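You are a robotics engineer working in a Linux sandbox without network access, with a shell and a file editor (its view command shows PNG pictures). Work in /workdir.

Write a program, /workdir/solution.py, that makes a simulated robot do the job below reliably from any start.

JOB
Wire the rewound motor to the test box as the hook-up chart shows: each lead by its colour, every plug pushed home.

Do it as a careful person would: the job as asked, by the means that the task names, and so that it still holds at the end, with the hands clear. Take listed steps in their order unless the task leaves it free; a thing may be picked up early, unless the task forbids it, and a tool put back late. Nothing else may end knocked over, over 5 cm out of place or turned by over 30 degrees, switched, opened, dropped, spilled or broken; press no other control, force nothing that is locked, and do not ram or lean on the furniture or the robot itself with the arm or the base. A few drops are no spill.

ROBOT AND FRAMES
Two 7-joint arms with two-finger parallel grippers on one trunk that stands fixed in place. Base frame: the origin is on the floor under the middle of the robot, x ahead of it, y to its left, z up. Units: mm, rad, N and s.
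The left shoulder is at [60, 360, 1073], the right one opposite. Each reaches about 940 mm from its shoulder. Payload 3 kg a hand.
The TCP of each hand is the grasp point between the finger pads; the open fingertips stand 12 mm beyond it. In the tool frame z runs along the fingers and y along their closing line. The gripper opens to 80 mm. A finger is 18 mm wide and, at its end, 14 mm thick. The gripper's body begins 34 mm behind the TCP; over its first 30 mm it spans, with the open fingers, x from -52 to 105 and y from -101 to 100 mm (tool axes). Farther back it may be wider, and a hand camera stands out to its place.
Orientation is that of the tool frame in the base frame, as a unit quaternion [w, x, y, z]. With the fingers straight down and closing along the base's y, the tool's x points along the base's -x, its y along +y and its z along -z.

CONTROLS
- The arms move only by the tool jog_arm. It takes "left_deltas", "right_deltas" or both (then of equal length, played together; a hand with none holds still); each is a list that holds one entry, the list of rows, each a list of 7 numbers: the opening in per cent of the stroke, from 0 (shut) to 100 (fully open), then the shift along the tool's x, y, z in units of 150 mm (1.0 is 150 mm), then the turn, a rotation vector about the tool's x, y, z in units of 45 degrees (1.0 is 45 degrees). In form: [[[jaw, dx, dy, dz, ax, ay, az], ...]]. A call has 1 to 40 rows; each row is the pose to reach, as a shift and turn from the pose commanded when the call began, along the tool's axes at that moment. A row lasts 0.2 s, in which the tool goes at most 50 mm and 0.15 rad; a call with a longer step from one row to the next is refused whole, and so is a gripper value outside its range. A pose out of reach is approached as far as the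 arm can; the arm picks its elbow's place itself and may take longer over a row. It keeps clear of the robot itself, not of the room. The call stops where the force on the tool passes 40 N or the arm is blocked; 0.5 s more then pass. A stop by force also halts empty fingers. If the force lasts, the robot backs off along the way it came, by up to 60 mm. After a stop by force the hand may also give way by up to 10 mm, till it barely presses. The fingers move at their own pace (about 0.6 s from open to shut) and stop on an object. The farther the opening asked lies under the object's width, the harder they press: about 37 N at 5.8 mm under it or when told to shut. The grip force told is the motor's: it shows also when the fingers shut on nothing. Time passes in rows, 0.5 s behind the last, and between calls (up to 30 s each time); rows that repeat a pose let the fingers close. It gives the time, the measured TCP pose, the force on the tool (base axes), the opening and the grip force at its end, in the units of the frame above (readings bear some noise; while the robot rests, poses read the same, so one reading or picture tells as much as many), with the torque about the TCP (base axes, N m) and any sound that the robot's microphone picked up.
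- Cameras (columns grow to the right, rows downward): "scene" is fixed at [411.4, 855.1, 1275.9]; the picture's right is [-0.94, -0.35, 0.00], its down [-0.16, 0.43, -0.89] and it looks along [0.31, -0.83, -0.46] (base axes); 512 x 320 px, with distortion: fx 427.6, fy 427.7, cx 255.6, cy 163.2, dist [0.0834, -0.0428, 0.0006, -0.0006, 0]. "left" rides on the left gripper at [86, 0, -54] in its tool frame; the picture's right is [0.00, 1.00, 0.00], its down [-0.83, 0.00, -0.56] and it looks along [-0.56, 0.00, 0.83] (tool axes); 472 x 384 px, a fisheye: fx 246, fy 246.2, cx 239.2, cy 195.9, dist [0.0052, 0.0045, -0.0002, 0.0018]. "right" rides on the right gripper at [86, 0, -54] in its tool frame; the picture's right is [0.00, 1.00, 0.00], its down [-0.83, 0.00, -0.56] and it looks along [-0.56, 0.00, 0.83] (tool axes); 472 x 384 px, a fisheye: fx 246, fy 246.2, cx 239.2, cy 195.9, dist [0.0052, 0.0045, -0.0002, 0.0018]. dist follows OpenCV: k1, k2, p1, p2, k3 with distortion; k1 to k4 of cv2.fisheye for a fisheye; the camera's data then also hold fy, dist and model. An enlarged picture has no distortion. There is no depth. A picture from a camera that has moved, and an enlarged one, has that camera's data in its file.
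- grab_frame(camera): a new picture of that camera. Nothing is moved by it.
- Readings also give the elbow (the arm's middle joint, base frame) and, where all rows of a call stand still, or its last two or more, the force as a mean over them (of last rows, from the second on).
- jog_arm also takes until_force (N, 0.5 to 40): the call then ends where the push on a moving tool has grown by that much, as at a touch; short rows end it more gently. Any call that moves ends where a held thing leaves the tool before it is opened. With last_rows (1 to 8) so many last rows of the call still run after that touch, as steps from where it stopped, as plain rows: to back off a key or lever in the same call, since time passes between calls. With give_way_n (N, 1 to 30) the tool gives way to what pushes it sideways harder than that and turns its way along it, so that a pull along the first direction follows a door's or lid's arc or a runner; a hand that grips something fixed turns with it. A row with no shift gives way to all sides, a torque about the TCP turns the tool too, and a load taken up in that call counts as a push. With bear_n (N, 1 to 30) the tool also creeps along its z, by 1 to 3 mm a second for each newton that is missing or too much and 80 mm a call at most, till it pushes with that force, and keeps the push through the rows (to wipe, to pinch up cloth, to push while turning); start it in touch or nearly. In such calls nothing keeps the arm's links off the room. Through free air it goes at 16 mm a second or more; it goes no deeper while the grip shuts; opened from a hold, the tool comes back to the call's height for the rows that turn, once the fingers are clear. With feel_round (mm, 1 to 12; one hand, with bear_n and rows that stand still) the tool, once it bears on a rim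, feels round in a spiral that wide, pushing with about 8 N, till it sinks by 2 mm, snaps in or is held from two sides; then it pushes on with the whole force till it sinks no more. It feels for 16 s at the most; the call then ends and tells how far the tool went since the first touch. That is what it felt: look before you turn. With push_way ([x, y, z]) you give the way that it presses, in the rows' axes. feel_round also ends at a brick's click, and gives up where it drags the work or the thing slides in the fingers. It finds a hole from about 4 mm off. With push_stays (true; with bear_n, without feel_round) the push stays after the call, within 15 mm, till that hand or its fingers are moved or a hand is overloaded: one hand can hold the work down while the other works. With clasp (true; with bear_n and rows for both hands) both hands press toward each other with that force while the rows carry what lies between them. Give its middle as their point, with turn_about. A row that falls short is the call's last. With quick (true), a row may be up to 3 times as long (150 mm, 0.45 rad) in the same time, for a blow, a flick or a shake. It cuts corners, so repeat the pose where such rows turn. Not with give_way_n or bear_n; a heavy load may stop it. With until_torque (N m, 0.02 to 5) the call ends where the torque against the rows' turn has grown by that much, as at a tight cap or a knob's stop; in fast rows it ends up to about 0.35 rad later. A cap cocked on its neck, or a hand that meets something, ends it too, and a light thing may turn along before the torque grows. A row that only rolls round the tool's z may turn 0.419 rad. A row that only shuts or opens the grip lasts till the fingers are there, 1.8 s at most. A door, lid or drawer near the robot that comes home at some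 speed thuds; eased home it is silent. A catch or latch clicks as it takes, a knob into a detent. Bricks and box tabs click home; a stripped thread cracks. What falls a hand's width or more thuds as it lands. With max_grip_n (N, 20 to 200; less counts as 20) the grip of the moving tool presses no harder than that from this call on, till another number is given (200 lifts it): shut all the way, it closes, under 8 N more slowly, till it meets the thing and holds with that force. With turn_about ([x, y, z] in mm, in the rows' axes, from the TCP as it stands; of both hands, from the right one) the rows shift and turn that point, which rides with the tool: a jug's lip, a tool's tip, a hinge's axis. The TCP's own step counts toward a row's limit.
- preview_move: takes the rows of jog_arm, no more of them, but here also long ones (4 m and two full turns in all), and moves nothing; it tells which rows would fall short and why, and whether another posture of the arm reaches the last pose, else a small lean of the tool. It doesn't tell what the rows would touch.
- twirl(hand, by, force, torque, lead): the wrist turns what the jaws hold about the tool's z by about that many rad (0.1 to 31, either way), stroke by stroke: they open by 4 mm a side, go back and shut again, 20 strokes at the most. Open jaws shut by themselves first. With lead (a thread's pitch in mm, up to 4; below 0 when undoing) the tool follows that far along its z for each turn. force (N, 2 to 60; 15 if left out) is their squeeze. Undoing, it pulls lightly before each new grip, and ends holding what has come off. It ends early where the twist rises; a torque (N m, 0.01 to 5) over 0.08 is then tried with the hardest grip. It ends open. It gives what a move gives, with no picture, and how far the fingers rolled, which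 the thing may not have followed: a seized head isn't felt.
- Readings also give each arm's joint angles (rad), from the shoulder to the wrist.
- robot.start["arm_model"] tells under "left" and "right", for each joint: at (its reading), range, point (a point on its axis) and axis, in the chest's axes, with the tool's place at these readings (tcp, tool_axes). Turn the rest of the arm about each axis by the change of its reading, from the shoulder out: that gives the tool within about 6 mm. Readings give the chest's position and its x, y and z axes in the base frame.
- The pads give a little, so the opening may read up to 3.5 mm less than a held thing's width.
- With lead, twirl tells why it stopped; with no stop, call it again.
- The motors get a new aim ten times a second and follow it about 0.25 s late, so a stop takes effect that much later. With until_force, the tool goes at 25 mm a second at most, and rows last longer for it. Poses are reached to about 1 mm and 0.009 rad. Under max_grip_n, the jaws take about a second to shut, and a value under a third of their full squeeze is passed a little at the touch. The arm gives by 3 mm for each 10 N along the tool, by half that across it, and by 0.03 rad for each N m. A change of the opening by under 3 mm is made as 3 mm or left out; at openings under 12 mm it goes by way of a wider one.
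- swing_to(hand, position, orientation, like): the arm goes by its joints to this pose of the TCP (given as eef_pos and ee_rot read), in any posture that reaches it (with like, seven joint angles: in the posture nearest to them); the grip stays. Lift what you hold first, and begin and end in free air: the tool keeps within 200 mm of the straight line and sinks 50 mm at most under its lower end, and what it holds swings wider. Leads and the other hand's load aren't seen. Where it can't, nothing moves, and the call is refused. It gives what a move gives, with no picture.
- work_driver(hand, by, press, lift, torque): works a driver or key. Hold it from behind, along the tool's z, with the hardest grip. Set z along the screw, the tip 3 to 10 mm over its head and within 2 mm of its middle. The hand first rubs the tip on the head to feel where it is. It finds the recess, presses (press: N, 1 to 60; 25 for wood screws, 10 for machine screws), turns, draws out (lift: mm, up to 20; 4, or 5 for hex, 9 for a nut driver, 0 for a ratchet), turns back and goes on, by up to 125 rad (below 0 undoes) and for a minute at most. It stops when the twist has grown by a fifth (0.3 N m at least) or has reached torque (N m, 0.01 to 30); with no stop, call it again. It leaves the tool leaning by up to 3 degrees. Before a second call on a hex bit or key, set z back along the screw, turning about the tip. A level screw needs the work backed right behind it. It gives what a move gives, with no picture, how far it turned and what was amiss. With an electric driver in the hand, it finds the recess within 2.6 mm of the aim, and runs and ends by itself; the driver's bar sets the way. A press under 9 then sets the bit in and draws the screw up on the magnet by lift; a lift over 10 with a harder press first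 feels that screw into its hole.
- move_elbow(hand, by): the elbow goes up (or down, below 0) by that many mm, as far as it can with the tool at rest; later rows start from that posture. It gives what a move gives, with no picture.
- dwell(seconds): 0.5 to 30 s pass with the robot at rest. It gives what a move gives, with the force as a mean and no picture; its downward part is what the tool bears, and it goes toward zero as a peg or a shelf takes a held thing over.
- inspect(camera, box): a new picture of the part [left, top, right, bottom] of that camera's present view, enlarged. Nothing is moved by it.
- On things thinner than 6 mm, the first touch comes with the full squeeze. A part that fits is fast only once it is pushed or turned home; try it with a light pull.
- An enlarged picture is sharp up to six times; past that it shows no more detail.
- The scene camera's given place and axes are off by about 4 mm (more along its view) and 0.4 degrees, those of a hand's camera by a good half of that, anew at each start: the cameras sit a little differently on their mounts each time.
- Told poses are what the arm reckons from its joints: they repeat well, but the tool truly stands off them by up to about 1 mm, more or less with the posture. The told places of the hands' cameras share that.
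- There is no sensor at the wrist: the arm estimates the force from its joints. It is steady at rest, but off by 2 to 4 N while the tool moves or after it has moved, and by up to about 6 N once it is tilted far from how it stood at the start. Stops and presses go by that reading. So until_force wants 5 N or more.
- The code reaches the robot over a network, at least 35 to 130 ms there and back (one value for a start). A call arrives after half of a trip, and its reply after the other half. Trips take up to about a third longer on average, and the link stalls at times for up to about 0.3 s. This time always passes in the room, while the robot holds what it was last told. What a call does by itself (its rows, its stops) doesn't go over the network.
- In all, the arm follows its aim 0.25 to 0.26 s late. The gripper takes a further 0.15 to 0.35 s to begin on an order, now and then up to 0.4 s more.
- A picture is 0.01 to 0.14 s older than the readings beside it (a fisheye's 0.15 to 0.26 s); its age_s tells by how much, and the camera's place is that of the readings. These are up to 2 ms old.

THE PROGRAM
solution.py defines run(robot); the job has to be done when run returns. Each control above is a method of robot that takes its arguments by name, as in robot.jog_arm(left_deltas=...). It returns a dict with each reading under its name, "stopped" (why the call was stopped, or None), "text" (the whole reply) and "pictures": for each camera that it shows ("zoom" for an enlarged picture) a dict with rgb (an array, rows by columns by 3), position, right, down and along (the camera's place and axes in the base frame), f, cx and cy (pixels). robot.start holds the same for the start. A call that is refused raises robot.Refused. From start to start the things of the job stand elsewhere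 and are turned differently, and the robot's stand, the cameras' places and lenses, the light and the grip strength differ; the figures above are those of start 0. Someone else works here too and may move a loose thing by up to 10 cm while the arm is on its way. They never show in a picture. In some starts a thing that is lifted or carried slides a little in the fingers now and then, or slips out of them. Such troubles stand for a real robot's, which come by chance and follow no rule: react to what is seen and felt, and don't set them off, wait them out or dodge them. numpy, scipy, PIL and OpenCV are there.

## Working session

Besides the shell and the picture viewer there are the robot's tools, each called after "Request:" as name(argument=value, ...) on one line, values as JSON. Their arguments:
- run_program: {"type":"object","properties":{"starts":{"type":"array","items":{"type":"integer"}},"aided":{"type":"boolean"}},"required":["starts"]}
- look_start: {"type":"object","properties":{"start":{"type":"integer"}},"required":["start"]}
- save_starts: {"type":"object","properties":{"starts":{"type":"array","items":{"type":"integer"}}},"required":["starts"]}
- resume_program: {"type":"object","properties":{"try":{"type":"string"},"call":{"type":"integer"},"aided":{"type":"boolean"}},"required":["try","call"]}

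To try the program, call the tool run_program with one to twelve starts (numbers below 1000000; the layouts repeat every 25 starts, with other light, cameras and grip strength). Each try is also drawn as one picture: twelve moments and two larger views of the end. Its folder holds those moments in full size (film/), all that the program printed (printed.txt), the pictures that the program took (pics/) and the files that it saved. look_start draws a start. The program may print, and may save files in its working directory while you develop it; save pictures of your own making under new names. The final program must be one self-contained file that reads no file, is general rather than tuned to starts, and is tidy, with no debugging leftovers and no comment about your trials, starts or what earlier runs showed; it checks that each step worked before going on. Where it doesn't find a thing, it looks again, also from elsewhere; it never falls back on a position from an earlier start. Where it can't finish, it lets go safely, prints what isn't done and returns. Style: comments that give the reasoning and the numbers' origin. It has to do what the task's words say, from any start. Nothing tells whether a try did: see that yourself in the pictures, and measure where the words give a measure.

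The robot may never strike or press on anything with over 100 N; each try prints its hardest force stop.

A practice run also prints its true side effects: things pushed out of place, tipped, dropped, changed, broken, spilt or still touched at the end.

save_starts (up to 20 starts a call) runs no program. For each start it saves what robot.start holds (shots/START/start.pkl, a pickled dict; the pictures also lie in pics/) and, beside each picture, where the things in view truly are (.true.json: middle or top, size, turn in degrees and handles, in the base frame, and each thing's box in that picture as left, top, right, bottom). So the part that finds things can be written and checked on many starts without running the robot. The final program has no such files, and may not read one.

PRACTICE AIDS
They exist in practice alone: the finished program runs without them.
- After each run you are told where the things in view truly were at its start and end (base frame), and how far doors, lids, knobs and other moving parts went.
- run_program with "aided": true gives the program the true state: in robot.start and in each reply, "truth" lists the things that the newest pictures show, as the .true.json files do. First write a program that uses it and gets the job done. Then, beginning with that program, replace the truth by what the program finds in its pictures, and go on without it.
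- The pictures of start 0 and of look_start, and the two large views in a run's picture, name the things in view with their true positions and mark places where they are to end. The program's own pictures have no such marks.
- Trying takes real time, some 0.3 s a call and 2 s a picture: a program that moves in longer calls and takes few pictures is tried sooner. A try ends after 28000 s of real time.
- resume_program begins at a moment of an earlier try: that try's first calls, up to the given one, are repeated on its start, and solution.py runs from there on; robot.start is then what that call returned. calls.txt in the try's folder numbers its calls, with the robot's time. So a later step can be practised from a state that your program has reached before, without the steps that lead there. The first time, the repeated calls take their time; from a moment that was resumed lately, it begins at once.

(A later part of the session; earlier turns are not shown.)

```bash
cd /workdir/dev; cat src/f_grips.py src/g_insert.py
```

```text
# ---------------------------------------------------------------- ways to hold a plug

DOWN = frame(-Z, -X)


class Grip:
    """A way to hold a plug: `angle` from the fingers' direction to the plug's, toward the camera."""

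    def __init__(self, angle, reach, roll=np.inf, skew=0, play=14):
        self.angle, self.axis = angle, turn(Y, angle) @ Z
        self.reach = reach      # from the pin's tip to the TCP
        self.roll = roll        # the arm's last joint stays under this
        self.skew = skew        # a plug that lies askew between the fingers turns straight as they shut
        self.opening = (12 + 18 * abs(np.sin(np.radians(skew)))) / np.cos(np.radians(skew)) + play
        self.cost = abs(skew) / 25 + (14 - play) / 10

    def variants(self, most):
        return [Grip(self.angle, self.reach, self.roll, skew, play) for skew in range(-most, most + 1, 15) for play in (14, 9)]

    def pose(self, plug, floor):
        """Where the hand takes the plug: as deep between the pads as the floor under the fingertips allows."""
        axes = frame(turn(Z, self.skew) @ plug.axis, Z)
        R, up = axes @ frame(self.axis, -Z).T, axes[:, 0]
        p = plug.at(self.reach) + 3 * up
        sunk = floor + 1.0 - hand_points(p, R, self.opening)[:2 * len(FINGER), 2].min()
        return p + up * max(sunk, 0) / up[2], R

    def __repr__(self):  #DBG
        return f"<grip {self.angle} skew {self.skew} open {self.opening:.0f}>"  #DBG


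# From the upper end of the last joint's range, the way to the test box would wind the cable round the hand.
LEANING, SQUARE, STEEP = Grip(44, 40.0), Grip(-90, 37.0, roll=0.3), Grip(33, 39.0)
ANY_GRIPS = [Grip(sign * angle, 33.0) for angle in (90, 65, 115, 45, 135) for sign in (-1, 1)]


def upright(axis, lean):
    """The tool frame in which a plug along `axis` (tool frame) points down, the hand leaning toward `lean`."""
    return frame(-Z, -lean) @ frame(axis, Z).T


def hand_points(p, R, opening):
    return p + np.vstack(hand_parts(opening)) @ R.T


def fits(bench, p, R, opening, margin, skip=None):
    """Whether the hand has room there; only its fingers may come down to the table."""
    points, n = hand_points(p, R, opening), 2 * len(FINGER)
    room = bench.clearance(points, skip)
    return room[n:].min() > margin and room[:n].min() > 0 and points[n:, 2].min() > bench.table + 4


def on_body(hand):
    """Whether the fingers are shut on a plug's body: 12 mm, less what the pads give."""
    return 9.5 < hand.width < 12.4


# ---------------------------------------------------------------- from the fingers into a socket

# Where to try (along the view, across it). A pin finds its hole from 0.8 mm off, and the
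# pictures leave more doubt along the view.
POKES = [(0, 0), (-1.15, 0), (1.15, 0), (-0.6, 1), (0.6, -1), (-0.6, -1), (0.6, 1), (-2.3, 0), (2.3, 0)]
GIVE = 0.62         # mm that the outstretched arm yields for each newton


class Plugging:
    """A hand that holds a plug, and the socket that the plug belongs in."""

    def __init__(self, hand, row, col, lean, tip, axis):
        self.hand, self.bench = hand, hand.bench
        self.row, self.col, self.socket = row, col, hand.bench.socket(row, col)
        self.lean, self.side = lean, np.cross(Z, lean)
        self.tip, self.axis = tip, axis         # of the plug, in the tool frame
        self.hole, self.rest_force = self.socket, hand.force
        self.last_pose = None

    def pin(self):
        return self.hand.p + self.hand.R @ self.tip

    def depth(self):
        return self.hole[2] - self.pin()[2]

    def rel(self, p):  #DBG
        return np.array([p @ self.lean, p @ self.side, p[2]])  #DBG

    def see_plug(self, doubt):
        hand = self.hand
        if not on_body(hand):
            raise Trouble("the plug has slipped in the fingers")
        view = hand.zoom(hand.p + np.array([self.tip + 6 * self.axis, self.tip - 60 * self.axis]) @ hand.R.T, 12)
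        self.tip, self.axis, _ = measure_held(view, self.tip, self.axis, doubt)

    def free_height(self, start, end, R):
        """The lowest height, from that of `end` up, at which the pin can go level from `start` to `end`."""
        way = end + np.linspace(0, 1, 12)[:, None] * level(start - end)
        for rise in (0, 15, 30, 45, 60):
            if all(fits(self.bench, at - R @ self.tip, R, 12, 3) and self.bench.clearance(at) > 6 for at in way + rise * Z):
                break
        return end[2] + rise

    def glide(self, target, R):
        hand = self.hand
        start = hand.aim + hand.aim_R @ self.tip
        z = self.free_height(start, target, R) if norm(level(target - start)) > 12 else target[2]
        for at in (level(start) + max(z, start[2]) * Z, level(target) + z * Z, target):
            p = at - R @ self.tip
            if norm(p - hand.aim) > 0.1 and not hand.line(p, R, hold=2 * (norm(at - target) < 0.1)):
                raise Trouble("the hand was stopped on its way to the socket")

    def locate_hole(self, side):
        """Finds the hole as the camera that sees the plug sees it, so that the camera's own errors cancel."""
        hand = self.hand
        R = upright(self.axis, self.lean)
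        # Under a square grip the plug itself hides the hole from lower down.
        self.glide(self.socket + (14 if self.row == MOTOR else 28) * Z, R)
        self.rest_force = hand.force
        view = hand.zoom(self.socket, 39)
        hole, clear = measure_socket(view, self.socket)
        # The picture gives the direction to the hole well, but not its distance. The pin, set
        # on the collar beside the hole, gives the height at which that direction meets the box.
        beside = level(hole + 4.5 * side * self.side) - R @ self.tip
        hand.line(beside + (self.socket[2] + 8) * Z)
        if hand.line(beside + (self.socket[2] - 9) * Z, step=1, until_force=6):
            raise Trouble("the pin did not meet the box")
        before = self.pin()  #DBG
        self.see_plug(1.0)
        ray = hole - view.eye
        self.hole = hole + ray * (self.pin()[2] - hole[2]) / ray[2]
        self.sized = hole  #DBG
        log("   hole", self.rel(hole - self.socket), "touch", self.rel(self.hole - hole), "tip moved", self.rel(self.pin() - before), "clear", clear, "tilt", self.rel(R @ self.axis))  #DBG
        hand.line(level(hand.aim) + (hand.p[2] + 4) * Z, R)

    def find_hole(self):
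        hand, R = self.hand, upright(self.axis, self.lean)
        top = 0
        for deep, side in POKES:
            spot = self.hole + deep * self.lean + side * self.side - R @ self.tip
            hand.rows([(level(hand.aim) + (spot[2] + 4) * Z, R)] + [(spot + h * Z, R) for h in (4, 3, 2, 1, 0, -1, -2.5, -4, -5.5)], pressing=True)
            if hand.stopped:
                break
            # Each miss may shift the plug a little in the pads, so a hit is told from the miss before.
            if self.depth() > top + 2.0:
                log("   poke", deep, side, self.rel(self.pin() - self.hole), self.rel(hand.force - self.rest_force))  #DBG
                # The pin slides in freely for about 9 mm.
                hand.line(spot - 10 * Z, step=1.5, pressing=True)
                return True
            top = np.clip(self.depth(), 0, top + 0.4)
            log("    miss", self.rel(self.pin() - self.hole), self.rel(hand.force - self.rest_force))  #DBG
        hand.line(level(hand.aim) + (hand.p[2] + 8) * Z)
        return False

    def steepen(self):
        """Turns the hand up round the plug, which the hole keeps upright: else the camera would meet the test box."""
        hand = self.hand
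        angle = np.degrees(np.arctan2(self.axis[0], self.axis[2])) - STEEP.angle
        if angle > 2:
            pin = self.pin()
            pads = hand.p + hand.R @ ((self.tip - 34 * self.axis) * (1, 0, 1))
            turns = [turn(self.side, -a) for a in np.linspace(0, angle, 5)[1:]]
            hand.rows([(pads + T @ (hand.aim - pads), T @ hand.aim_R) for T in turns], pressing=True)
            self.tip, self.axis = (pin - hand.p) @ hand.R, STEEP.axis

    def press(self, stages, sound="snap"):
        """Pushes with each (force, sway) in turn, till the sound is heard. Below 0 the force pulls."""
        hand = self.hand
        # Pushed up, the arm yields outward too, by a fifth as much; the push leans against that.
        way = 0.2 * unit(level(hand.kin.shoulder - hand.p)) - Z
        for force, sway in stages:
            if sound in hand.heard or not -4 < self.depth() < PIN + 4:
                break
            move = GIVE * (force - (hand.force - self.rest_force)[2]) * way
            places = [hand.aim + move * s for s in np.linspace(0.2, 1, 5)]
            # A pin that stands a little aslant jams. Swayed to and fro it passes through upright, and goes on.
            places += [places[-1] + sway * (np.sin(a) * self.lean + 0.3 * np.sin(2 * a) * self.side)
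                       for a in np.linspace(0, 2 * np.pi, 17)[1:] if sway]
            hand.rows([(p, hand.aim_R) for p in places], pressing=True)
            log("   press", force, sway, self.rel(self.pin() - self.hole), self.rel(hand.force - self.rest_force), hand.width)  #DBG
            if hand.stopped:
                break
        return sound in hand.heard

    def let_go(self):
        hand = self.hand
        hand.aim = hand.p
        hand.line(hold=1, pressing=True)
        hand.grip(20)

    def press_on_shoulder(self):
        """For a fit that is tighter than the pads hold: they take the tail and bear on the body's rear face."""
        hand = self.hand
        self.let_go()
        R = hand.aim_R
        low = np.array([9.0, 0, FINGERTIP]) if self.row == MOTOR else np.array([-9.0, 0, self.tip[2]])
        stem = level(hand.p + hand.R @ (self.tip * (1, 0, 1))) + self.hole[2] * Z
        hand.line(stem + (BODY_END + 1) * Z - R @ low, hold=1)
        hand.grip(7)
        if hand.line(hand.aim - (PIN + 4) * Z, step=1, until_force=6):
            return False
        hand.grip(0)
        self.tip = low + (-BODY_END * Z) @ R
        return self.press([(16, 3), (20, 6), (24, 8), (28, 4), (32, 4), (32, 8)])

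    def run(self):
        hand = self.hand
        hand.heard = ""
        for side in (1, -1, 1):
            self.see_plug(1.5)
            self.locate_hole(side)
            if self.find_hole():
                break
        else:
            raise Trouble("the pin did not find the hole")
        if self.row == MOTOR:
            self.steepen()
        home = self.press([(14, 0), (18, 0), (20, 1), (22, 2), (24, 3), (26, 4), (26, 5)])
        log("   DATA", hand.side, self.row, "sized", self.rel(self.pin() - self.sized), "touch", self.rel(self.pin() - self.hole))  #DBG
        self.last_pose = hand.p + (self.depth() - PIN) * Z, hand.aim_R, self.tip
        if not (home or self.press_on_shoulder()):
            raise Trouble("the plug did not snap home")
        self.bench.plugged[self.row, self.col] = True
        self.let_go()
        hand.line(hand.aim - 45 * hand.aim_R[:, 2], step=5, until_force=14)

    def undo(self):
        """Takes the seated plug as it was last held, and pulls it out."""
        hand = self.hand
        p, R, self.tip = self.last_pose
        hand.jaw = 20
        hand.travel(p - 45 * R[:, 2], R, 170)
        hand.line(p + 2 * R[:, 2], step=4, until_force=10)
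        self.rest_force, hand.heard = hand.force, ""
        hand.grip(0)
        self.tip = (self.hole - PIN * Z - hand.p) @ hand.R
        if not (on_body(hand) and self.press([(-12, 0), (-17, 1), (-21, 2), (-25, 3), (-28, 4)], "pop")):
            self.let_go()
            hand.line(hand.aim - 45 * R[:, 2], step=5, until_force=14)
            raise Trouble("the plug would not come out again")
        self.bench.plugged[self.row, self.col] = False
```

```bash
cd /workdir/dev; cat src/h_job.py src/z_run.py; cat lg.sh sh.py dv.py build.py
```

```text
# ---------------------------------------------------------------- the job

# The hook-up chart, and the labels of the sockets from the robot's left to its right.
CHART = {"red": ("1", "LOW"), "blue": ("2", "MID"), "yellow": ("3", "HIGH"),
         "black": ("N", "COM"), "green": ("C1", "RUN"), "white": ("C2", "AUX")}
LABELS = (("1", "2", "3", "N", "C1", "C2"), ("RUN", "LOW", "COM", "HIGH", "AUX", "MID"))

SCAN_BOX = (104, 0, 374, 270)       # the part of a hand's picture that its fingers leave free
HANG = 305.0                        # from the TCP that holds one plug to the tip of the other, as it hangs
LANDING, RESTING = 350.0, 210.0     # from the motor's socket to where that one touches down, and comes to lie


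def column(colour, row):
    return LABELS[row].index(CHART[colour][row])


class Job:
    def __init__(self, robot):
        self.hands = self.left, self.right = Hand(robot, "left"), Hand(robot, "right")
        self.bench = None
        self.last_seen = {}         # by colour: where a loose plug lay
        self.pluggings = {}         # by colour and row: how the plug was put in
        self.misses = []            # picks that failed: the plug's place and the tool's frame
        self.lanes = []             # the ways in which leads were trailed: colour and direction
        self.taken = None           # the hand that took something last, and its pose then

    # ------------------------------------------------------------ looking round

    def survey(self):
        left, right = self.hands
        left.line((600, 330, 1010), DOWN, step=45)
        for x, y in ((660, -70), (700, -150), (620, 20)):
            right.line((x, y, 1020), DOWN, step=45, hold=1, jaw=80)
            view = right.look()
            origin, yaw, fit = find_sockets(view, 760)
            if fit > 0.7:
                break
        else:
            raise Trouble("the two socket boxes are not in sight")
        # The picture gives the height to 4 mm only; a touch beside the test box's sockets tells it exactly.
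        right.line(origin - 22 * X + 45 * Z, jaw=0)
        right.line(right.aim - 28 * Z)
        if right.line(right.aim - 20 * Z, step=2, until_force=6):
            raise Trouble("the test box is not where it seemed to be")
        top = right.p[2] - 13.6
        log("touch", top, "seen", origin)  #DBG
        right.line(right.aim + 60 * Z)
        self.bench = left.bench = right.bench = view.bench = Bench(level(origin) + top * Z, yaw)
        self.park(right)
        left.line(self.bench.origin + (60, 200, 260), hold=1, step=45, jaw=80)
        self.bench.find_chart([view, left.look()])
        for side in (1, -1):
            views = self.scan(self.bench.origin + (70, side * 260, -BOX_HEIGHT))
            for colour in set(CHART) - set(self.last_seen):
                plugs = [plug for plug in find_plugs(self.bench, views, colour) if plug.score > 0.72]
                log("survey", colour, plugs)  #DBG
                if plugs:
                    self.last_seen[colour] = np.mean([plug.middle for plug in plugs[:2]], 0)

    def park(self, hand):
        hand.travel(np.array([480, hand.sign * 480, self.bench.table + 280]), DOWN, 200)

    def make_room(self, hand):
        other = self.left if hand is self.right else self.right
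        if other.sign * other.p[1] < 400 or other.p[2] < self.bench.table + 200:
            self.park(other)

    def nearest_first(self, point):
        return sorted(self.hands, key=lambda hand: -hand.sign * self.bench.local(point)[1])

    def scan(self, spot):
        """Two pictures of the table round a spot, taken 90 mm apart."""
        for tilt in (15, 0, -20):       # the more the fingers point outward, the farther the camera sees
            R = turn(Y, tilt) @ DOWN
            eye = level(spot) + (self.bench.table + 320) * Z - 320 * np.tan(np.radians(23 - tilt)) * X
            for hand in self.nearest_first(spot):
                first, second = (eye - R @ CAMERA + way * hand.sign * Y for way in (45, -45))
                if hand.posture(second, R, spare=30) is not None and hand.posture(first, R) is not None:
                    self.make_room(hand)
                    hand.travel(first, R, 200)
                    hand.line(jaw=80, hold=2)
                    views = [hand.look(SCAN_BOX)]
                    hand.line(second, hold=1)
                    views.append(hand.look(SCAN_BOX))
                    self.bench.note_leads(views)
                    return views
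        return []

    def search(self, colour, find):
        """Looks for a colour where it was last seen, then all over the table. Gives the pictures and what was found."""
        bench = self.bench
        spots = [bench.origin + (x, y, -BOX_HEIGHT) for x, y in ((60, 260), (60, -260), (30, 0), (180, 30), (60, 520), (60, -520))]
        if colour in self.last_seen:
            spots = [self.last_seen[colour]] + sorted(spots, key=lambda spot: norm(spot - self.last_seen[colour]))
        for spot in spots:
            if self.within_reach_of_cable(colour, spot):
                views = self.scan(spot)
                found = [plug for plug in find(bench, views, colour) if self.within_reach_of_cable(colour, plug.middle)] if views else []
                log("search", colour, spot, found)  #DBG
                if found:
                    self.last_seen[colour] = found[0].middle
                    return views, found
        return [], []

    def within_reach_of_cable(self, colour, point):
        return all(norm(point - self.bench.socket(row, column(colour, row))) < 340 for row in (TEST, MOTOR) if self.seated(colour, row))

    def seated(self, colour, row):
        return self.bench.plugged[row, column(colour, row)]

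    # ------------------------------------------------------------ planning

    def reaches(self, hand, plug, grip):
        """The posture in which the hand takes a plug so, if there is one and the way down to it is free."""
        p, R = grip.pose(plug, self.bench.floor(plug.middle))
        if all(fits(self.bench, p + rise * Z, R, grip.opening, 4) for rise in (0, 25, 50)):
            if hand.posture(p + 90 * Z, R, roll=grip.roll) is not None:
                return hand.posture(p, R, roll=grip.roll)

    def choose_grip(self, hands, plugs, grips, views):
        """The plainest way to take one of the plugs, with nothing else under the fingers: hand, plug and grip."""
        def cost(plug, grip):
            p, R = grip.pose(plug, self.bench.floor(plug.middle))
            swept = np.array([(x, side * y, FINGERTIP - 2) for x in (-8, -4, 0, 4, 8) for side in (-1, 1)
                              for y in np.linspace(9, grip.opening / 2 + 13, 7)])
            bare = np.max([view.sample(view.likeness("wood"), p + swept @ R.T) for view in views], 0)
            tried = sum(1 + 2 * (norm(rotvec(R.T @ R_then)) < 0.1) for at, R_then in self.misses if norm(at - plug.middle) < 12)
            return grip.cost + 12 * (1 - bare.mean()) + 1 - abs(R[2, 2]) + 5 * (1 - plug.score) + tried

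        best, choice = np.inf, None
        for least, plug, grip in sorted(((cost(p, g), p, g) for p in plugs for g in grips), key=lambda option: option[0]):
            for hand in hands:
                q = self.reaches(hand, plug, grip) if least < best - 0.3 else None
                if q is not None and least + 0.5 * hand.strain(q) < best:
                    best, choice = least + 0.5 * hand.strain(q), (hand, plug, grip)
        return choice

    def plan_lean(self, hand, grip, row, col):
        """Which way the hand leans while it plugs in: toward the robot, and to its shoulder if it must."""
        socket = self.bench.socket(row, col)
        for yaw in ((19, 10, 0, 30, 40) if row == MOTOR else (0, 10, 19)):
            lean = heading(180 - hand.sign * yaw)
            R = upright(grip.axis, lean)
            p = socket + (grip.reach - 6) * Z + 9 * lean
            if fits(self.bench, p, R, 12, 0, (row, col)) and hand.posture(p, R, spare=25) is not None:
                return lean

    def resting_places(self, colour, side):
        """Places for a lead's second plug while its first is in the motor's socket; the best first."""
        bench = self.bench
        ways = heading(side * np.arange(80, 136, 5.0))
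        foot = level(bench.socket(MOTOR, column(colour, MOTOR))) + (bench.table + BODY_RADIUS) * Z
        spots, lanes = foot + RESTING * ways, foot + ways[:, None] * np.linspace(RESTING - 30, LANDING, 6)[:, None]
        worth = np.minimum(bench.free_room(spots, colour), 45) + 1.5 * np.minimum(bench.clearance(spots), 70)
        worth += 0.4 * np.minimum(bench.free_room(lanes, colour), 35).mean(1) - 100 * norm(ways - heading(side * 115.0))
        worth -= sum(40 * (norm(ways - way) < 0.15) for lead, way in self.lanes if lead == colour)
        return [Plug(colour, spots[k], ways[k]) for k in np.argsort(-worth)]

    def open_places(self, colour, near):
        """Places in the open for a plug of a lead that is loose at both ends; roomy and near ones first."""
        bench = self.bench
        spots = (bench.origin + grid(-90, 151, -460, 461, BODY_RADIUS - BOX_HEIGHT, 30.0)).reshape(-1, 3)
        room = np.minimum(bench.free_room(spots, colour), bench.clearance(spots) - 20)
        order = np.argsort(0.05 * norm(spots - near) - np.minimum(room, 65))
        return [Plug(colour, spots[k], heading(yaw)) for k in order[:60] if room[k] > 35 for yaw in (-90.0, 90.0, 0.0)]

    # ------------------------------------------------------------ picking and putting down

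    def pick(self, hand, plug, grip, firmly=False):
        """Takes a loose plug. Gives its tip and axis in the tool frame."""
        floor = self.bench.floor(plug.middle)
        p, R = grip.pose(plug, floor)
        log("   pick", hand.side, plug, grip)  #DBG
        self.misses.append((plug.middle, R))
        self.make_room(hand)
        hand.jaw = grip.opening
        hand.travel(p + 50 * Z, R, 200, grip.roll)
        for k in range(3):
            seen = refit_plug(hand.zoom([plug.at(-15), plug.at(75)], 15), plug)
            log("   close", seen)  #DBG
            if seen.score < (0.45 if k else 0.6):
                raise Trouble(f"the {plug.colour} plug is not where it was seen")
            moved, plug = norm(seen.middle - plug.middle), seen
            p, R = grip.pose(plug, floor)
            hand.line(p + 14 * Z, R, hold=1)
            if moved < 3 and k > 0:
                break
        # The fingertips go down onto the table. The force is only an estimate, so one stop may be a false one.
        hand.line(p - 1.5 * Z, step=4, until_force=8) or hand.p[2] < p[2] + 1 or hand.line(p - 1.5 * Z, step=2, until_force=8)
        if hand.p[2] > p[2] + (2.5 if firmly else 6):
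            raise Trouble(f"something lies under the fingers beside the {plug.colour} plug")
        hand.grip(0)
        log("   gripped", hand.width, "z", hand.p[2] - p[2], hand.q)  #DBG
        if not (on_body(hand) if plug.probes is PLUG_PROBES else 1 < hand.width < 5):
            hand.grip(grip.opening)
            raise Trouble(f"the fingers did not close on the {plug.colour} lead alone")
        self.misses.pop()
        self.taken = hand, p, R, grip
        axis = unit(plug.axis @ hand.R * (1, 0, 1)) if grip.skew == 0 else grip.axis
        tip = ((plug.at(grip.reach) - hand.p) @ hand.R + grip.reach * axis) * (1, 0, 1)
        log("   prior", tip, axis)  #DBG
        return tip, axis

    def put_down(self, hand, p, R, grip):
        hand.travel(p + 20 * Z, R, 110, grip.roll)
        hand.line(p + 1.5 * Z, step=4, until_force=8)
        hand.grip(24)

    def recover(self):
        """After a step that failed: what a hand holds goes back to where it lay."""
        for hand in self.hands:
            if hand.jaw == 0:
                try:
                    if hand.width > 1 and self.taken and self.taken[0] is hand:
                        self.put_down(*self.taken)
                except Trouble as trouble:
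                    print(f"Could not lay the lead back: {trouble}.")
                hand.grip(24)

    def trail(self, plugging, colour):
        """Carries the first plug to the motor's box so that the second comes to lie where it can be taken."""
        hand, bench = plugging.hand, self.bench
        places = self.resting_places(colour, hand.sign)
        place = next((place for place in places if any(self.reaches(hand, place, grip) is not None for grip in SQUARE.variants(30)[::2])), places[0])
        self.last_seen[colour] = place.middle
        self.lanes.append((colour, place.axis))
        # The cable leaves the hand on its far side, and hangs about 40 mm beyond the TCP.
        landing = level(plugging.socket) + LANDING * place.axis - 40 * X + bench.table * Z
        hand.travel(landing + (HANG + 30) * Z, DOWN, HANG + 17)
        # Let down slowly, the swinging plug first touches at the middle of its swing, and stays there.
        # Then it is tipped over, and dragged the last way, which lines it up. The lower the hand
        # stays, the farther from the boxes the plug is left.
        R = upright(plugging.axis, plugging.lean)
        low = plugging.free_height(plugging.socket + 150 * place.axis, plugging.socket + (20 + 20 * int(abs(plugging.col - 2.5))) * Z, R)
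        end = level(plugging.socket) + low * Z - R @ plugging.tip
        log("   rest", place, "low", low - bench.origin[2])  #DBG
        for p, R_there, step in ((landing + (HANG - 30) * Z - 20 * place.axis, DOWN, 3), (end + 170 * place.axis, R, 18), (end, R, 15)):
            if not hand.line(p, R_there, step):
                raise Trouble(f"the hand was stopped as it carried the {colour} lead")
        log("   trailed", hand.p - end, hand.q)  #DBG

    # ------------------------------------------------------------ the steps for one lead

    def plug_in(self, hand, plug, grip, row, lean):
        plugging = Plugging(hand, row, column(plug.colour, row), lean, *self.pick(hand, plug, grip, firmly=True))
        self.pluggings[plug.colour, row] = plugging, self.taken
        if row == MOTOR:
            self.trail(plugging, plug.colour)
        else:
            R = upright(plugging.axis, lean)
            hand.travel(plugging.socket + 70 * Z - 15 * X - R @ plugging.tip, R, 110)
        plugging.run()

    def lay_again(self, colour):
        """The second plug lies out of reach: the first comes out again, and the lead is trailed another way."""
        log("   lay again", colour)  #DBG
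        plugging, taken = self.pluggings[colour, MOTOR]
        self.make_room(plugging.hand)
        plugging.undo()
        self.taken = taken
        self.trail(plugging, colour)
        plugging.run()

    def fetch_by_cable(self, colour):
        """Neither plug can be taken: the lead is lifted by its cable and drawn out beside the boxes."""
        bench = self.bench
        views, stretches = self.search(colour, find_cable)
        stretches += [Plug(colour, s.middle, -s.axis, s.score, s.probes) for s in stretches]
        choice = stretches and self.choose_grip(self.hands, stretches, [g for a in (90, 65, 45) for g in Grip(a, BODY_MIDDLE).variants(30)[1::2]], views)
        if not choice:
            raise Trouble(f"no part of the {colour} lead is within reach")
        hand = choice[0]
        self.pick(*choice)
        lanes = bench.origin + grid(-60, 101, 200, 451, -BOX_HEIGHT, 20.0) * (1, hand.sign, 1)
        lane = lanes[np.minimum(bench.free_room(lanes, colour), 60).mean(1).argmax()]
        hand.travel(lane[0] + (HANG + 30) * Z, DOWN, HANG + 17)
        hand.line(lane[-4] + 90 * Z, step=12)
        hand.line(lane[-1] + 30 * Z, step=12)
        hand.grip(24)
        self.last_seen[colour] = lane[5]

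    def advance(self, colour, start_over=False):
        """Plugs one end of a lead in, or else lays the lead so that this can be done next."""
        row, wanted = (TEST, SQUARE) if self.seated(colour, MOTOR) else (MOTOR, LEANING)
        log("=====", colour, row)  #DBG
        views, plugs = ([], []) if start_over else self.search(colour, find_plugs)
        leans = {hand: self.plan_lean(hand, wanted, row, column(colour, row)) for hand in self.hands}
        able = [hand for hand in self.hands if leans[hand] is not None]
        if not able:
            raise Trouble(f"no hand gets at the {colour} lead's socket")
        missed = {plug: sum(norm(at - plug.middle) < 12 for at, _ in self.misses) for plug in plugs}
        choice = self.choose_grip(able, [plug for plug in plugs if missed[plug] < 2], wanted.variants(30), views)
        if choice:
            return self.plug_in(*choice, row, leans[choice[0]])
        choice = self.choose_grip(self.hands, [plug for plug in plugs if missed[plug] < 4], [g for grip in ANY_GRIPS for g in grip.variants(45)], views)
        if choice:
            hand, plug, grip = choice
            straight = Grip(grip.angle, grip.reach)
            for place in self.resting_places(colour, hand.sign) if row == TEST else self.open_places(colour, plug.middle):
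                if any(self.reaches(h, place, wanted) is not None for h in able) and self.reaches(hand, place, straight) is not None:
                    log("   move to", place)  #DBG
                    self.pick(hand, plug, grip)
                    self.last_seen[colour] = place.middle
                    return self.put_down(hand, *straight.pose(place, self.bench.table), straight)
        if row == TEST:
            return self.lay_again(colour)
        return self.fetch_by_cable(colour)


def run(robot):
    job = Job(robot)
    job.survey()
    # From the middle outward, so that the hand never has to pass low over a seated plug.
    for colour in ("black", "yellow", "red", "white", "green", "blue") * 2:
        for step in range(9):
            if job.seated(colour, MOTOR) and job.seated(colour, TEST):
                break
            try:
                job.advance(colour, start_over=step == 5)
            except (Trouble, robot.Refused) as trouble:
                print(f"TROUBLE {colour}: {trouble}.")
                job.recover()
    job.scan(job.bench.origin + (50, 0, -40))
    job.park(job.left); job.park(job.right)
    log('DONE', job.bench.plugged.sum(), job.bench.plugged.astype(int).tolist())
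#!/bin/bash
# condensed log: lg.sh run_dir_prefix [from] [to]
f=$(ls -d /workdir/runs/$1*/ | head -1)printed.txt
awk '/^   picture/{n=$2; next} {print "[" n "] " $0}' $f | grep -v -E "^\[[0-9]*\] (   prior|   open|survey|grid|touch|   held|   close)" | sed -E 's/stopped in row ([0-9]+) \([a-z ]*\): the force on the tool changed.*got/row \1 touch/; s/\(the readings.*one//; s/ +/ /g; s/ dip -?0 / /g' | grep -v "row [0-9]* touch" | cut -c1-${W:-170} | sed -n "${2:-1},${3:-400}p"
from dv import *
import sys
ims=[]; run=None
for a in sys.argv[3:]:
    if '_' in a: run=a; continue
    n=int(a); im=top(V(run,n).rgb); cv2.putText(im,str(n),(8,34),0,1.1,(255,0,255),2); ims.append(im)
sheet(ims,int(sys.argv[1]),float(sys.argv[2]))
from lib import *
import glob
def rd(run):
    return sorted(glob.glob(f'/workdir/runs/{run}*'))
def V(d,n):
    if not d.startswith('/'): d=rd(d)[0]
    o=pickle.load(open(f'{d}/v{n:03d}.pkl','rb')); v=View(o['pic'],o['p'],o['R'],o['width']); v.side=o['side']; bb=o.get('bench')
    if bb: v.bench=Bench(bb[0],np.degrees(np.arctan2(bb[1][1,0],bb[1][0,0]))); v.bench.plugged=bb[2]
    v.name=f'v{n:03d}'; return v
def top(im): return np.ascontiguousarray(im[::-1,::-1])
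def sheet(ims,cols,scale=1,path='/workdir/dev/m1.png'):
    ims=[np.clip(i*255,0,255).astype(np.uint8) if i.dtype!=np.uint8 else i for i in ims]
    ims=[np.dstack([i]*3) if i.ndim==2 else i for i in ims]
    ims=[cv2.resize(i,None,fx=scale,fy=scale,interpolation=cv2.INTER_AREA) for i in ims]
    h=max(i.shape[0] for i in ims)+2; w=max(i.shape[1] for i in ims)+2; rows=(len(ims)+cols-1)//cols
    out=np.zeros((rows*h,cols*w,3),np.uint8)
    for k,i in enumerate(ims): out[k//cols*h:k//cols*h+i.shape[0],k%cols*w:k%cols*w+i.shape[1]]=i
    cv2.imwrite(path,out[...,::-1])
import json
def truth(layout):
    seen={}
    for f in glob.glob(f'/workdir/shots/{layout}/pics/*.true.json'):
        for t in json.load(open(f))['things']:
            if t['name'].endswith('plug'): seen[tuple(t['centre'])]=t['name'].split()[0]
    return [(c,np.array(p)) for p,c in seen.items()]
def draw_held(v,tip,axis,scale=2):
    eye=(v.eye-v.p)@v.R; toward=unit((eye-tip)-axis*((eye-tip)@axis)); w=np.cross(axis,toward)
    im=cv2.resize(v.rgb,None,fx=scale,fy=scale,interpolation=cv2.INTER_CUBIC)
    im=(255*(im/255.)**0.7).astype(np.uint8)
    for part,c in zip(outline((tip-eye)@axis,(eye-tip)@toward),((255,0,0),(0,255,0))):
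        P=tip-part[:,:1]*axis+part[:,1:2]*w+part[:,2:3]*toward
        for u in (v.project(v.p+P@v.R.T)+0.5)*scale-0.5: cv2.circle(im,(int(round(u[0])),int(round(u[1]))),1,c,-1)
    return im
import sys, glob, re
final = '--final' in sys.argv
parts = [a for a in sys.argv[1:] if not a.startswith('--')]
files = sorted(glob.glob('/workdir/dev/src/[a-y]_*.py')) + ['/workdir/dev/' + (parts[0] if parts else 'src/z_run.py')]
text = ''.join(open(f).read() for f in files)
open('/workdir/dev/lib.py', 'w').write(text)
if final:
    text = ''.join(l for l in text.splitlines(True) if not l.rstrip().endswith('#DBG'))
    text = re.sub(r'\n{4,}', '\n\n\n', text)
open('/workdir/solution.py', 'w').write(text)
compile(text, 'solution.py', 'exec')
print(len(text.splitlines()), 'lines')
```

```bash
cd /workdir; ls runs | tail -8; for r in 027_start28 027_start25; do echo == $r; grep -E "^   (held|hole|prior)|^=====" runs/$r*/printed.txt | python3 -c "
import sys,re
for l in sys.stdin:
    l=re.sub(r' +',' ',l.strip())
    m=re.match(r'held \[(.*?)\] fit (\S+) base (\S+) tip (.*)',l)
    if m: print('  held q=%.2f tip %s t=%s'%(float(m[2])-float(m[3]),m[4],m[1]),end=' |')
    elif l.startswith('hole'): print('\n     ',l[:130])
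    elif l.startswith('prior'): print('  ',l[:30])
    else: print(l)
" | cut -c1-200 | head -70; done
```

```text
022_start0
023_start0
024_start0
025_start0
026_start0
026_start3
027_start25
027_start28
== 027_start28
===== black 1
   prior [21.02 -0. 36.12] [0.7 0
  held q=6.58 tip [25.52 -0.63 32.38] t= 0.46 -0.77 5.48 0.56 0.17 0.  |  held q=6.28 tip [27.23 -1.1 31.86] t= 0.83 -0.49 1.75 -0.28 -0. -0.01 |
      hole [1.72 0.04 1.06] touch [-2.96 0.04 -0.97] tip moved [ 1.58 0.48 -0.82] clear 0.69 tilt [-0. 0. -1.]
===== black 0
   prior [-37.31 -0. 7.73] [-1. 0
  held q=4.01 tip [-30.86 -0.8 3.46] t=-6.42 1.07 3.42 1.4 -0.42 0.01 |  held q=2.58 tip [-29.64 -0.97 2.54] t=-1.2 0.11 0.99 -0.08 0.13 0.  |
      hole [ 0.5 -2.88 5.58] touch [-0.24 -0.02 -0.53] tip moved [ 0.94 -0.16 1.2 ] clear 0.67 tilt [-0. -0. -1.]
===== yellow 1
   prior [20.76 0. 36.26] [ 0.69 
  held q=4.31 tip [17.38 -0.84 38.65] t=-0.61 -0.35 -4.08 -0.03 -0.74 -0.  |  held q=4.55 tip [18.11 -0.88 38.28] t= 0.24 -0.16 0.58 0.33 0.18 -0.01 |
      hole [-6.37 -3.83 1.98] touch [-2.17 -0.03 -0.6 ] tip moved [ 0.79 0.03 -0.24] clear 0.74 tilt [ 0.01 -0. -1. ]
===== yellow 0
===== yellow 0
===== yellow 0
===== yellow 0
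===== yellow 0
  held q=4.08 tip [11.82 0.56 40.52] t=1.22 0.19 0.93 0.25 0.62 0.  |  held q=3.92 tip [11.55 -0.13 40.63] t=-0.06 -0.49 -0.34 0.07 -0.31 -0.  |
      hole [-6.38 -3.57 1.12] touch [-1.5 -0.07 -0.67] tip moved [-0.3 0.68 0.06] clear 0.78 tilt [ 0. 0.01 -1. ]
===== yellow 0
   prior [-36.7 -0. 7.6] [-1. 0. 
  held q=3.40 tip [-39.83 0.03 8.42] t= 3.13 -0.09 -0.85 0.06 0.08 -0.  |  held q=2.97 tip [-39.93 0.36 8.34] t= 0.1 -0.12 -0.14 0.34 -0.33 -0.  |
      hole [-5.76 -2.45 -2.16] touch [0.01 0. 0.03] tip moved [ 0.08 0.33 -0.1 ] clear 0.63 tilt [ 0.01 0.01 -1. ]
===== red 1
   prior [21.33 -0. 36.33] [ 0.69
  held q=7.03 tip [18.46 -0.34 39.01] t=-0.06 -0.27 -4.06 0.22 -0.08 -0.01 |  held q=6.53 tip [18.93 -0.27 38.89] t= 0.24 -0.01 0.12 0.48 0.13 -0.01 |
      hole [-5.42 -4. 1.89] touch [-1.21 -0.02 -0.33] tip moved [ 0.42 -0.07 -0.24] clear 0.62 tilt [ 0.01 -0. -1. ]
===== red 0
   prior [-36.54 0. 7.4 ] [-1. -0
  held q=3.70 tip [-37.87 0.04 9.53] t= 1.33 -0.25 -2.02 -0.18 0.29 0.  |  held q=2.86 tip [-35.36 -0.12 8.44] t=-2.51 0.44 1.09 -0.02 -0.44 0.  |
      hole [-5.28 -2.55 -0.93] touch [-0.21 -0.01 -0.46] tip moved [ 1.08 -0.18 2.51] clear 0.61 tilt [-0. 0.01 -1. ]
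===== white 1
   prior [21.01 -0. 36.01] [0.69 
  held q=4.62 tip [25.61 -0.18 33.3 ] t= 1.26 -1.04 5.23 -0.07 1.36 0.  |  held q=4.52 tip [25.73 -0.76 33.22] t= 0.01 -0.41 -0.02 0.26 -0.27 0.  |
      hole [1.47 0.2 0.97] touch [-0.9 -0.01 -0.32] tip moved [ 0.13 0.59 -0.01] clear 0.68 tilt [ 0. 0. -1.]
===== white 0
   prior [-37.2 0. 1.78] [-1. 0. 
  held q=3.14 tip [-39.08 -0.88 5.08] t= 1.9 1.01 -3.91 0.95 -0.23 -0.  |  held q=3.38 tip [-39.28 -0.64 4.96] t= 0.2 -0.33 -0.1 0.36 0.14 -0.01 |
      hole [ 0.54 -3.25 5.51] touch [-0.31 -0.03 -0.73] tip moved [ 0.12 0.24 -0.2 ] clear 0.74 tilt [ 0.01 -0. -1. ]
===== green 1
===== green 1
   prior [-23.25 -0. 27.94] [-0.9
===== green 1
   prior [20.05 0. 35.18] [ 0.69 
  held q=5.98 tip [16.48 -0.88 37.62] t=-0.72 -0.6 -4.35 0.13 -0.42 -0.  |  held q=5.14 tip [17.02 -0. 37.55] t= 0.32 0.31 0.38 0.09 0.89 -0.01 |
      hole [-5.11 -3.89 2.14] touch [-2.14 -0.01 -0.53] tip moved [ 0.42 -0.88 -0.32] clear 0.62 tilt [ 0. -0.02 -1. ]
===== green 0
   prior [-38.25 -0. 7.43] [-1. -
  held q=3.46 tip [-38.44 -0.02 8.59] t= 0.2 -0.07 -1.61 0.72 0.12 -0.  |  held q=2.05 tip [-38.53 0.55 8.88] t= 0.08 -0.08 -0.28 -0.03 -0.78 0.  |
      hole [-5.69 -2.57 -1.97] touch [-0.43 -0.02 -0.93] tip moved [-0.3 0.57 -0.08] clear 0.54 tilt [-0. 0.01 -1. ]
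===== blue 1
   prior [20.42 -0. 35.67] [0.7 0
  held q=4.70 tip [24.54 -1.83 32.47] t= 0.59 -2.01 5.14 0.07 0.3 -0.  |  held q=3.70 tip [25.28 -0.88 32.42] t= 0.49 0.68 0.5 0.14 0.41 -0.  |
      hole [ 6.1 -8.3 -5.66] touch [15.75 1.16 6.33] tip moved [ 0.57 -0.95 -0.49] clear 0.2 tilt [ 0. -0.01 -1. ]
  held q=4.25 tip [25.28 -1.59 31.94] t=-0.35 -0.26 0.03 0.45 -0.71 0.  |  held q=3.90 tip [25.28 -1.16 32.06] t= 0.08 0.33 -0.15 0.13 0.16 -0.  |
      hole [15.34 -1.78 -3.52] touch [10.06 0.01 4.25] tip moved [-0.08 -0.43 -0.08] clear 0.28 tilt [ 0. -0. -1.]
  held q=3.71 tip [24.86 -1.18 32.13] t=-0.25 -0.16 -0.53 0.28 0.23 0.01 |  held q=3.56 tip [26.06 -1.55 31.43] t= 0.37 -0.01 1.12 0.35 -0.61 -0.  |
      hole [-0.27 -0.34 0.62] touch [-0.75 0.01 -0.22] tip moved [ 1.34 0.38 -0.37] clear 0.44 tilt [ 0.01 0.01 -1. ]
===== blue 0
   prior [-36.52 0. 7.83] [-1. 0.
  held q=3.35 tip [-31.14 -0.56 3.95] t=-5.39 0.7 3.98 -0.18 -0.17 0.01 |  held q=2.78 tip [-30.34 -0.82 2.54] t=-0.81 0.17 1.36 0.07 0.19 0.  |
      hole [ 0.72 -3.3 6.47] touch [-0.26 -0.02 -0.6 ] tip moved [ 1.41 -0.26 0.8 ] clear 0.6 tilt [ 0. -0. -1.]
== 027_start25
===== black 1
   prior [21.03 -0. 36.47] [ 0.7 
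  held q=5.83 tip [20.02 1.45 37.16] t=-0.2 1.01 -1.37 0.29 0.71 0.  |  held q=5.43 tip [19.32 1.29 37.9 ] t= 0.04 -0.18 -1.14 0.2 0.03 0.  |
      hole [-0.36 -1.37 1.57] touch [-1.87 -0.06 -0.56] tip moved [-1.02 0.15 -0.03] clear 0.64 tilt [ 0. -0. -1.]
===== black 0
   prior [-37.94 0. 7.63] [-1. 0.
  held q=3.70 tip [-34.75 0.68 5.04] t=-3.08 -0.55 -0.19 4.46 -0.19 -0.01 |  held q=2.47 tip [-34.31 1.02 4.76] t=-0.41 -0.32 0.15 0.25 -0.04 -0.01 |
      hole [-0.27 0.41 0.89] touch [0.13 0. 0.26] tip moved [0.31 0.34 0.41] clear 0.55 tilt [ 0. 0. -1.]
===== yellow 1
   prior [20.82 -0. 36.61] [ 0.7 
  held q=4.54 tip [16.34 -0.22 40.89] t=-0.06 0.31 -6.15 -0.07 -0.79 -0.  |  held q=4.57 tip [17.04 0.45 40.32] t= 0.07 0.41 0.71 0.31 0.4 -0.  |
      hole [-4.58 -0.36 3.15] touch [-2.26 0.03 -0.61] tip moved [ 0.89 -0.68 -0.07] clear 0.68 tilt [ 0.01 -0.01 -1. ]
===== yellow 0
  held q=4.02 tip [10.05 0.59 42.23] t= 1.41 0.51 1.07 0.62 -0.03 -0.  |  held q=3.83 tip [10.07 0.26 42.16] t=-0.04 0.08 -0.09 0.23 -0.65 -0.  |
      hole [ 8.05 2.59 -4.51] touch [10.15 -0.25 5.54] tip moved [0.06 0.33 0.05] clear 0.29 tilt [ 0. 0.01 -1. ]
  held q=3.56 tip [10.28 0.66 42.19] t= 0.14 0.05 -0.18 0.53 0.56 -0.  |  held q=4.18 tip [ 9.95 0.35 42.1 ] t=-0.26 -0.19 -0.32 0.16 -0.2 -0.  |
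      hole [ 8.17 2.84 -4.23] touch [10.58 -0.35 5.48] tip moved [-0.22 0.32 0.26] clear 0.3 tilt [ 0. 0. -1.]
  held q=3.72 tip [10.18 0.75 42.4 ] t= 0.38 0.35 -0.42 0.69 0.08 -0.  |  held q=3.98 tip [ 9.78 0.13 42.2 ] t=-0.39 -0.48 -0.31 0.16 -0.22 -0.  |
      hole [ 8.15 2.88 -3.73] touch [10.02 -0.3 4.96] tip moved [-0.21 0.61 0.39] clear 0.32 tilt [ 0. 0. -1.]
===== yellow 1
   prior [20.89 -0. 36.74] [0.69 
  held q=4.33 tip [16.14 1.08 41.28] t=-0.02 0.91 -6.57 0.02 0.35 -0.  |  held q=4.69 tip [16.84 1.26 40.85] t= 0.18 0.23 0.66 0.22 -0.07 -0.  |
      hole [-4.42 -0.66 3.19] touch [-2.98 -0.05 -0.83] tip moved [ 0.8 -0.18 -0.18] clear 0.68 tilt [ 0. 0. -1.]
===== yellow 0
   prior [-34.22 0. -4.38] [-0.91
===== yellow 0
   prior [-37.66 -0. 7.54] [-1. -
  held q=3.41 tip [-37.46 0.86 7.8 ] t=-0.21 -0.9 -0.37 0.21 0.06 -0.  |  held q=2.26 tip [-36.48 0.44 6.57] t=-0.97 0.23 1.13 0.17 0.29 -0.  |
      hole [-2.38 0.26 -3.36] touch [ 0.49 -0.01 1.14] tip moved [ 1.23 -0.42 0.96] clear 0.57 tilt [ 0. -0.01 -1. ]
  held q=2.37 tip [-35.63 0.37 3.99] t=-0.78 -0.1 0.8 2.85 0.23 -0.  |  held q=2.42 tip [-37.29 0.65 5.57] t= 1.57 0.19 -1.68 0.01 -0.72 -0.01 |
      hole [-2.42 0.73 -3.19] touch [ 0.02 -0. 0.05] tip moved [-1.67 0.29 -1.57] clear 0.57 tilt [ 0. 0.01 -1. ]
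  held q=2.57 tip [-36.7 1.05 6.33] t=-0.64 -0.33 -0.73 0. -0.13 -0.  |  held q=2.20 tip [-37.94 1.06 5.69] t= 1.28 0.05 0.5 0.12 -0.08 -0.  |
      hole [-2.62 0.62 -3.31] touch [-0.2 0. -0.42] tip moved [ 0.57 0.01 -1.28] clear 0.51 tilt [ 0. 0. -1.]
===== yellow 0
  held q=3.84 tip [ 9.18 1.18 44.23] t= 1.86 -1.2 -0.52 0.05 0.7 0.  |  held q=3.83 tip [ 9.68 0.81 43.85] t=-0.05 -0.22 0.54 0.13 -0.23 -0.  |
      hole [-4.63 -0.77 1.5 ] touch [-1.87 -0.05 -0.82] tip moved [0.62 0.38 0.05] clear 0.79 tilt [ 0. 0. -1.]
  held q=3.24 tip [ 9.9 0.9 43.87] t= 0.14 0.36 0.16 0.03 -0.44 -0.  |  held q=3.52 tip [ 9.97 0.58 43.58] t=-0.2 -0.17 0.1 0.18 -0.23 -0.  |
      hole [-4.66 -0.62 1.83] touch [-2.33 -0.02 -1.03] tip moved [0.21 0.32 0.2 ] clear 0.77 tilt [ 0. 0. -1.]
  held q=3.22 tip [ 9.87 0.63 43.64] t=-0. 0.01 -0.2 0.14 0.05 -0.  |  held q=3.59 tip [ 9.93 0.5 43.46] t=-0.12 -0.16 0.1 0.07 0.05 -0.  |
      hole [-4.76 -0.46 1.66] touch [-1.79 0.01 -0.78] tip moved [0.15 0.13 0.12] clear 0.76 tilt [ 0. -0. -1.]
===== yellow 1
   prior [21.04 -0. 36.79] [0.69 
  held q=4.57 tip [16.14 0.56 40.76] t=-0.55 0.54 -6.27 -0.02 0.09 -0.  |  held q=4.68 tip [16.51 0.82 40.28] t=-0.09 0.24 0.43 0.27 0.03 -0.  |
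      hole [-4.32 -0.53 2.92] touch [-1.19 -0.01 -0.32] tip moved [ 0.6 -0.26 0.09] clear 0.69 tilt [ 0. -0. -1.]
===== yellow 0
   prior [-37.45 -0. 7.7 ] [-1. 0
  held q=2.96 tip [-39.69 -0.03 8.21] t= 2.25 -0.8 -0.21 -0.48 1.32 0.  |===== yellow 0
  held q=4.25 tip [10.61 0.29 41.3 ] t= 0.72 -0.02 -0.02 0.06 -0.35 0.  |  held q=4.24 tip [ 9.79 0.22 41.69] t=-0.11 0.13 -0.78 -0.18 -0.33 0.  |
      hole [-4.76 -0.64 1.61] touch [-1.27 0.01 -0.55] tip moved [-0.9 0.08 0.11] clear 0.55 tilt [-0. 0.01 -1. ]
===== red 1
   prior [20.36 0. 36.1 ] [ 0.7 -
  held q=5.22 tip [15.68 0.03 41.04] t= 0.29 0.51 -6.76 -0.06 -0.71 -0.  |  held q=4.90 tip [16.21 0.22 40.27] t=-0.18 -0.07 0.76 0.26 0.41 -0.  |
      hole [-3.29 -0.47 3.43] touch [-2.94 0.03 -0.78] tip moved [ 0.92 -0.2 0.19] clear 0.57 tilt [ 0. -0.01 -1. ]
===== red 0
   prior [-35.9 0. 8.05] [-1. -0.
  held q=3.47 tip [-37.97 0.66 10.22] t= 2.09 -0.72 -2.63 0.78 0.05 -0.01 |  held q=2.64 tip [-38.43 0.92 10.42] t= 0.46 -0.02 -0.36 0.23 -0.37 -0.  |
      hole [-1.97 0.24 -2.49] touch [-0.76 0.01 -1.71] tip moved [-0.21 0.26 -0.46] clear 0.61 tilt [ 0. 0.01 -1. ]
===== white 1
   prior [20.21 0. 35.92] [0.69 0
  held q=2.88 tip [18.84 0.72 37.51] t= 0.19 0.66 -2.18 0.15 0.1 -0.  |  held q=2.80 tip [18.39 0.36 37.86] t=-0.06 -0.3 -0.54 -0.05 -0.11 -0.  |
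      hole [-0.62 -1.68 0.94] touch [-0.48 -0.01 -0.14] tip moved [-0.57 0.37 0.06] clear 0.54 tilt [-0. 0. -1.]
===== white 0
   prior [-36.86 0. 7.5 ] [-1. 0.
  held q=1.90 tip [-36.95 0.78 7.29] t= 0.09 -0.83 0.09 0.2 0.09 -0.  |  held q=3.28 tip [-36.45 0.92 9.56] t=-0.51 0.1 -2.04 -0.37 -0.35 0.02 |
      hole [0.08 0.35 0.77] touch [-0.73 0. -1.67] tip moved [-2.27 0.14 0.51] clear 0.65 tilt [-0.01 0.01 -1. ]
===== green 1
   prior [21. -0. 34.55] [ 0.7 -0
  held q=3.86 tip [16.41 -0.42 38.94] t=-0.03 0.6 -6.42 0.1 -1.58 -0.  |  held q=2.30 tip [16.11 -0.15 38.84] t=-0.29 0.11 -0.12 -0.03 0.25 -0.  |
      hole [-3.17 -0.63 3.44] touch [-7.15 0.26 -1.86] tip moved [-0.15 -0.26 0.29] clear 0.57 tilt [-0. -0. -1.]
===== green 1
```

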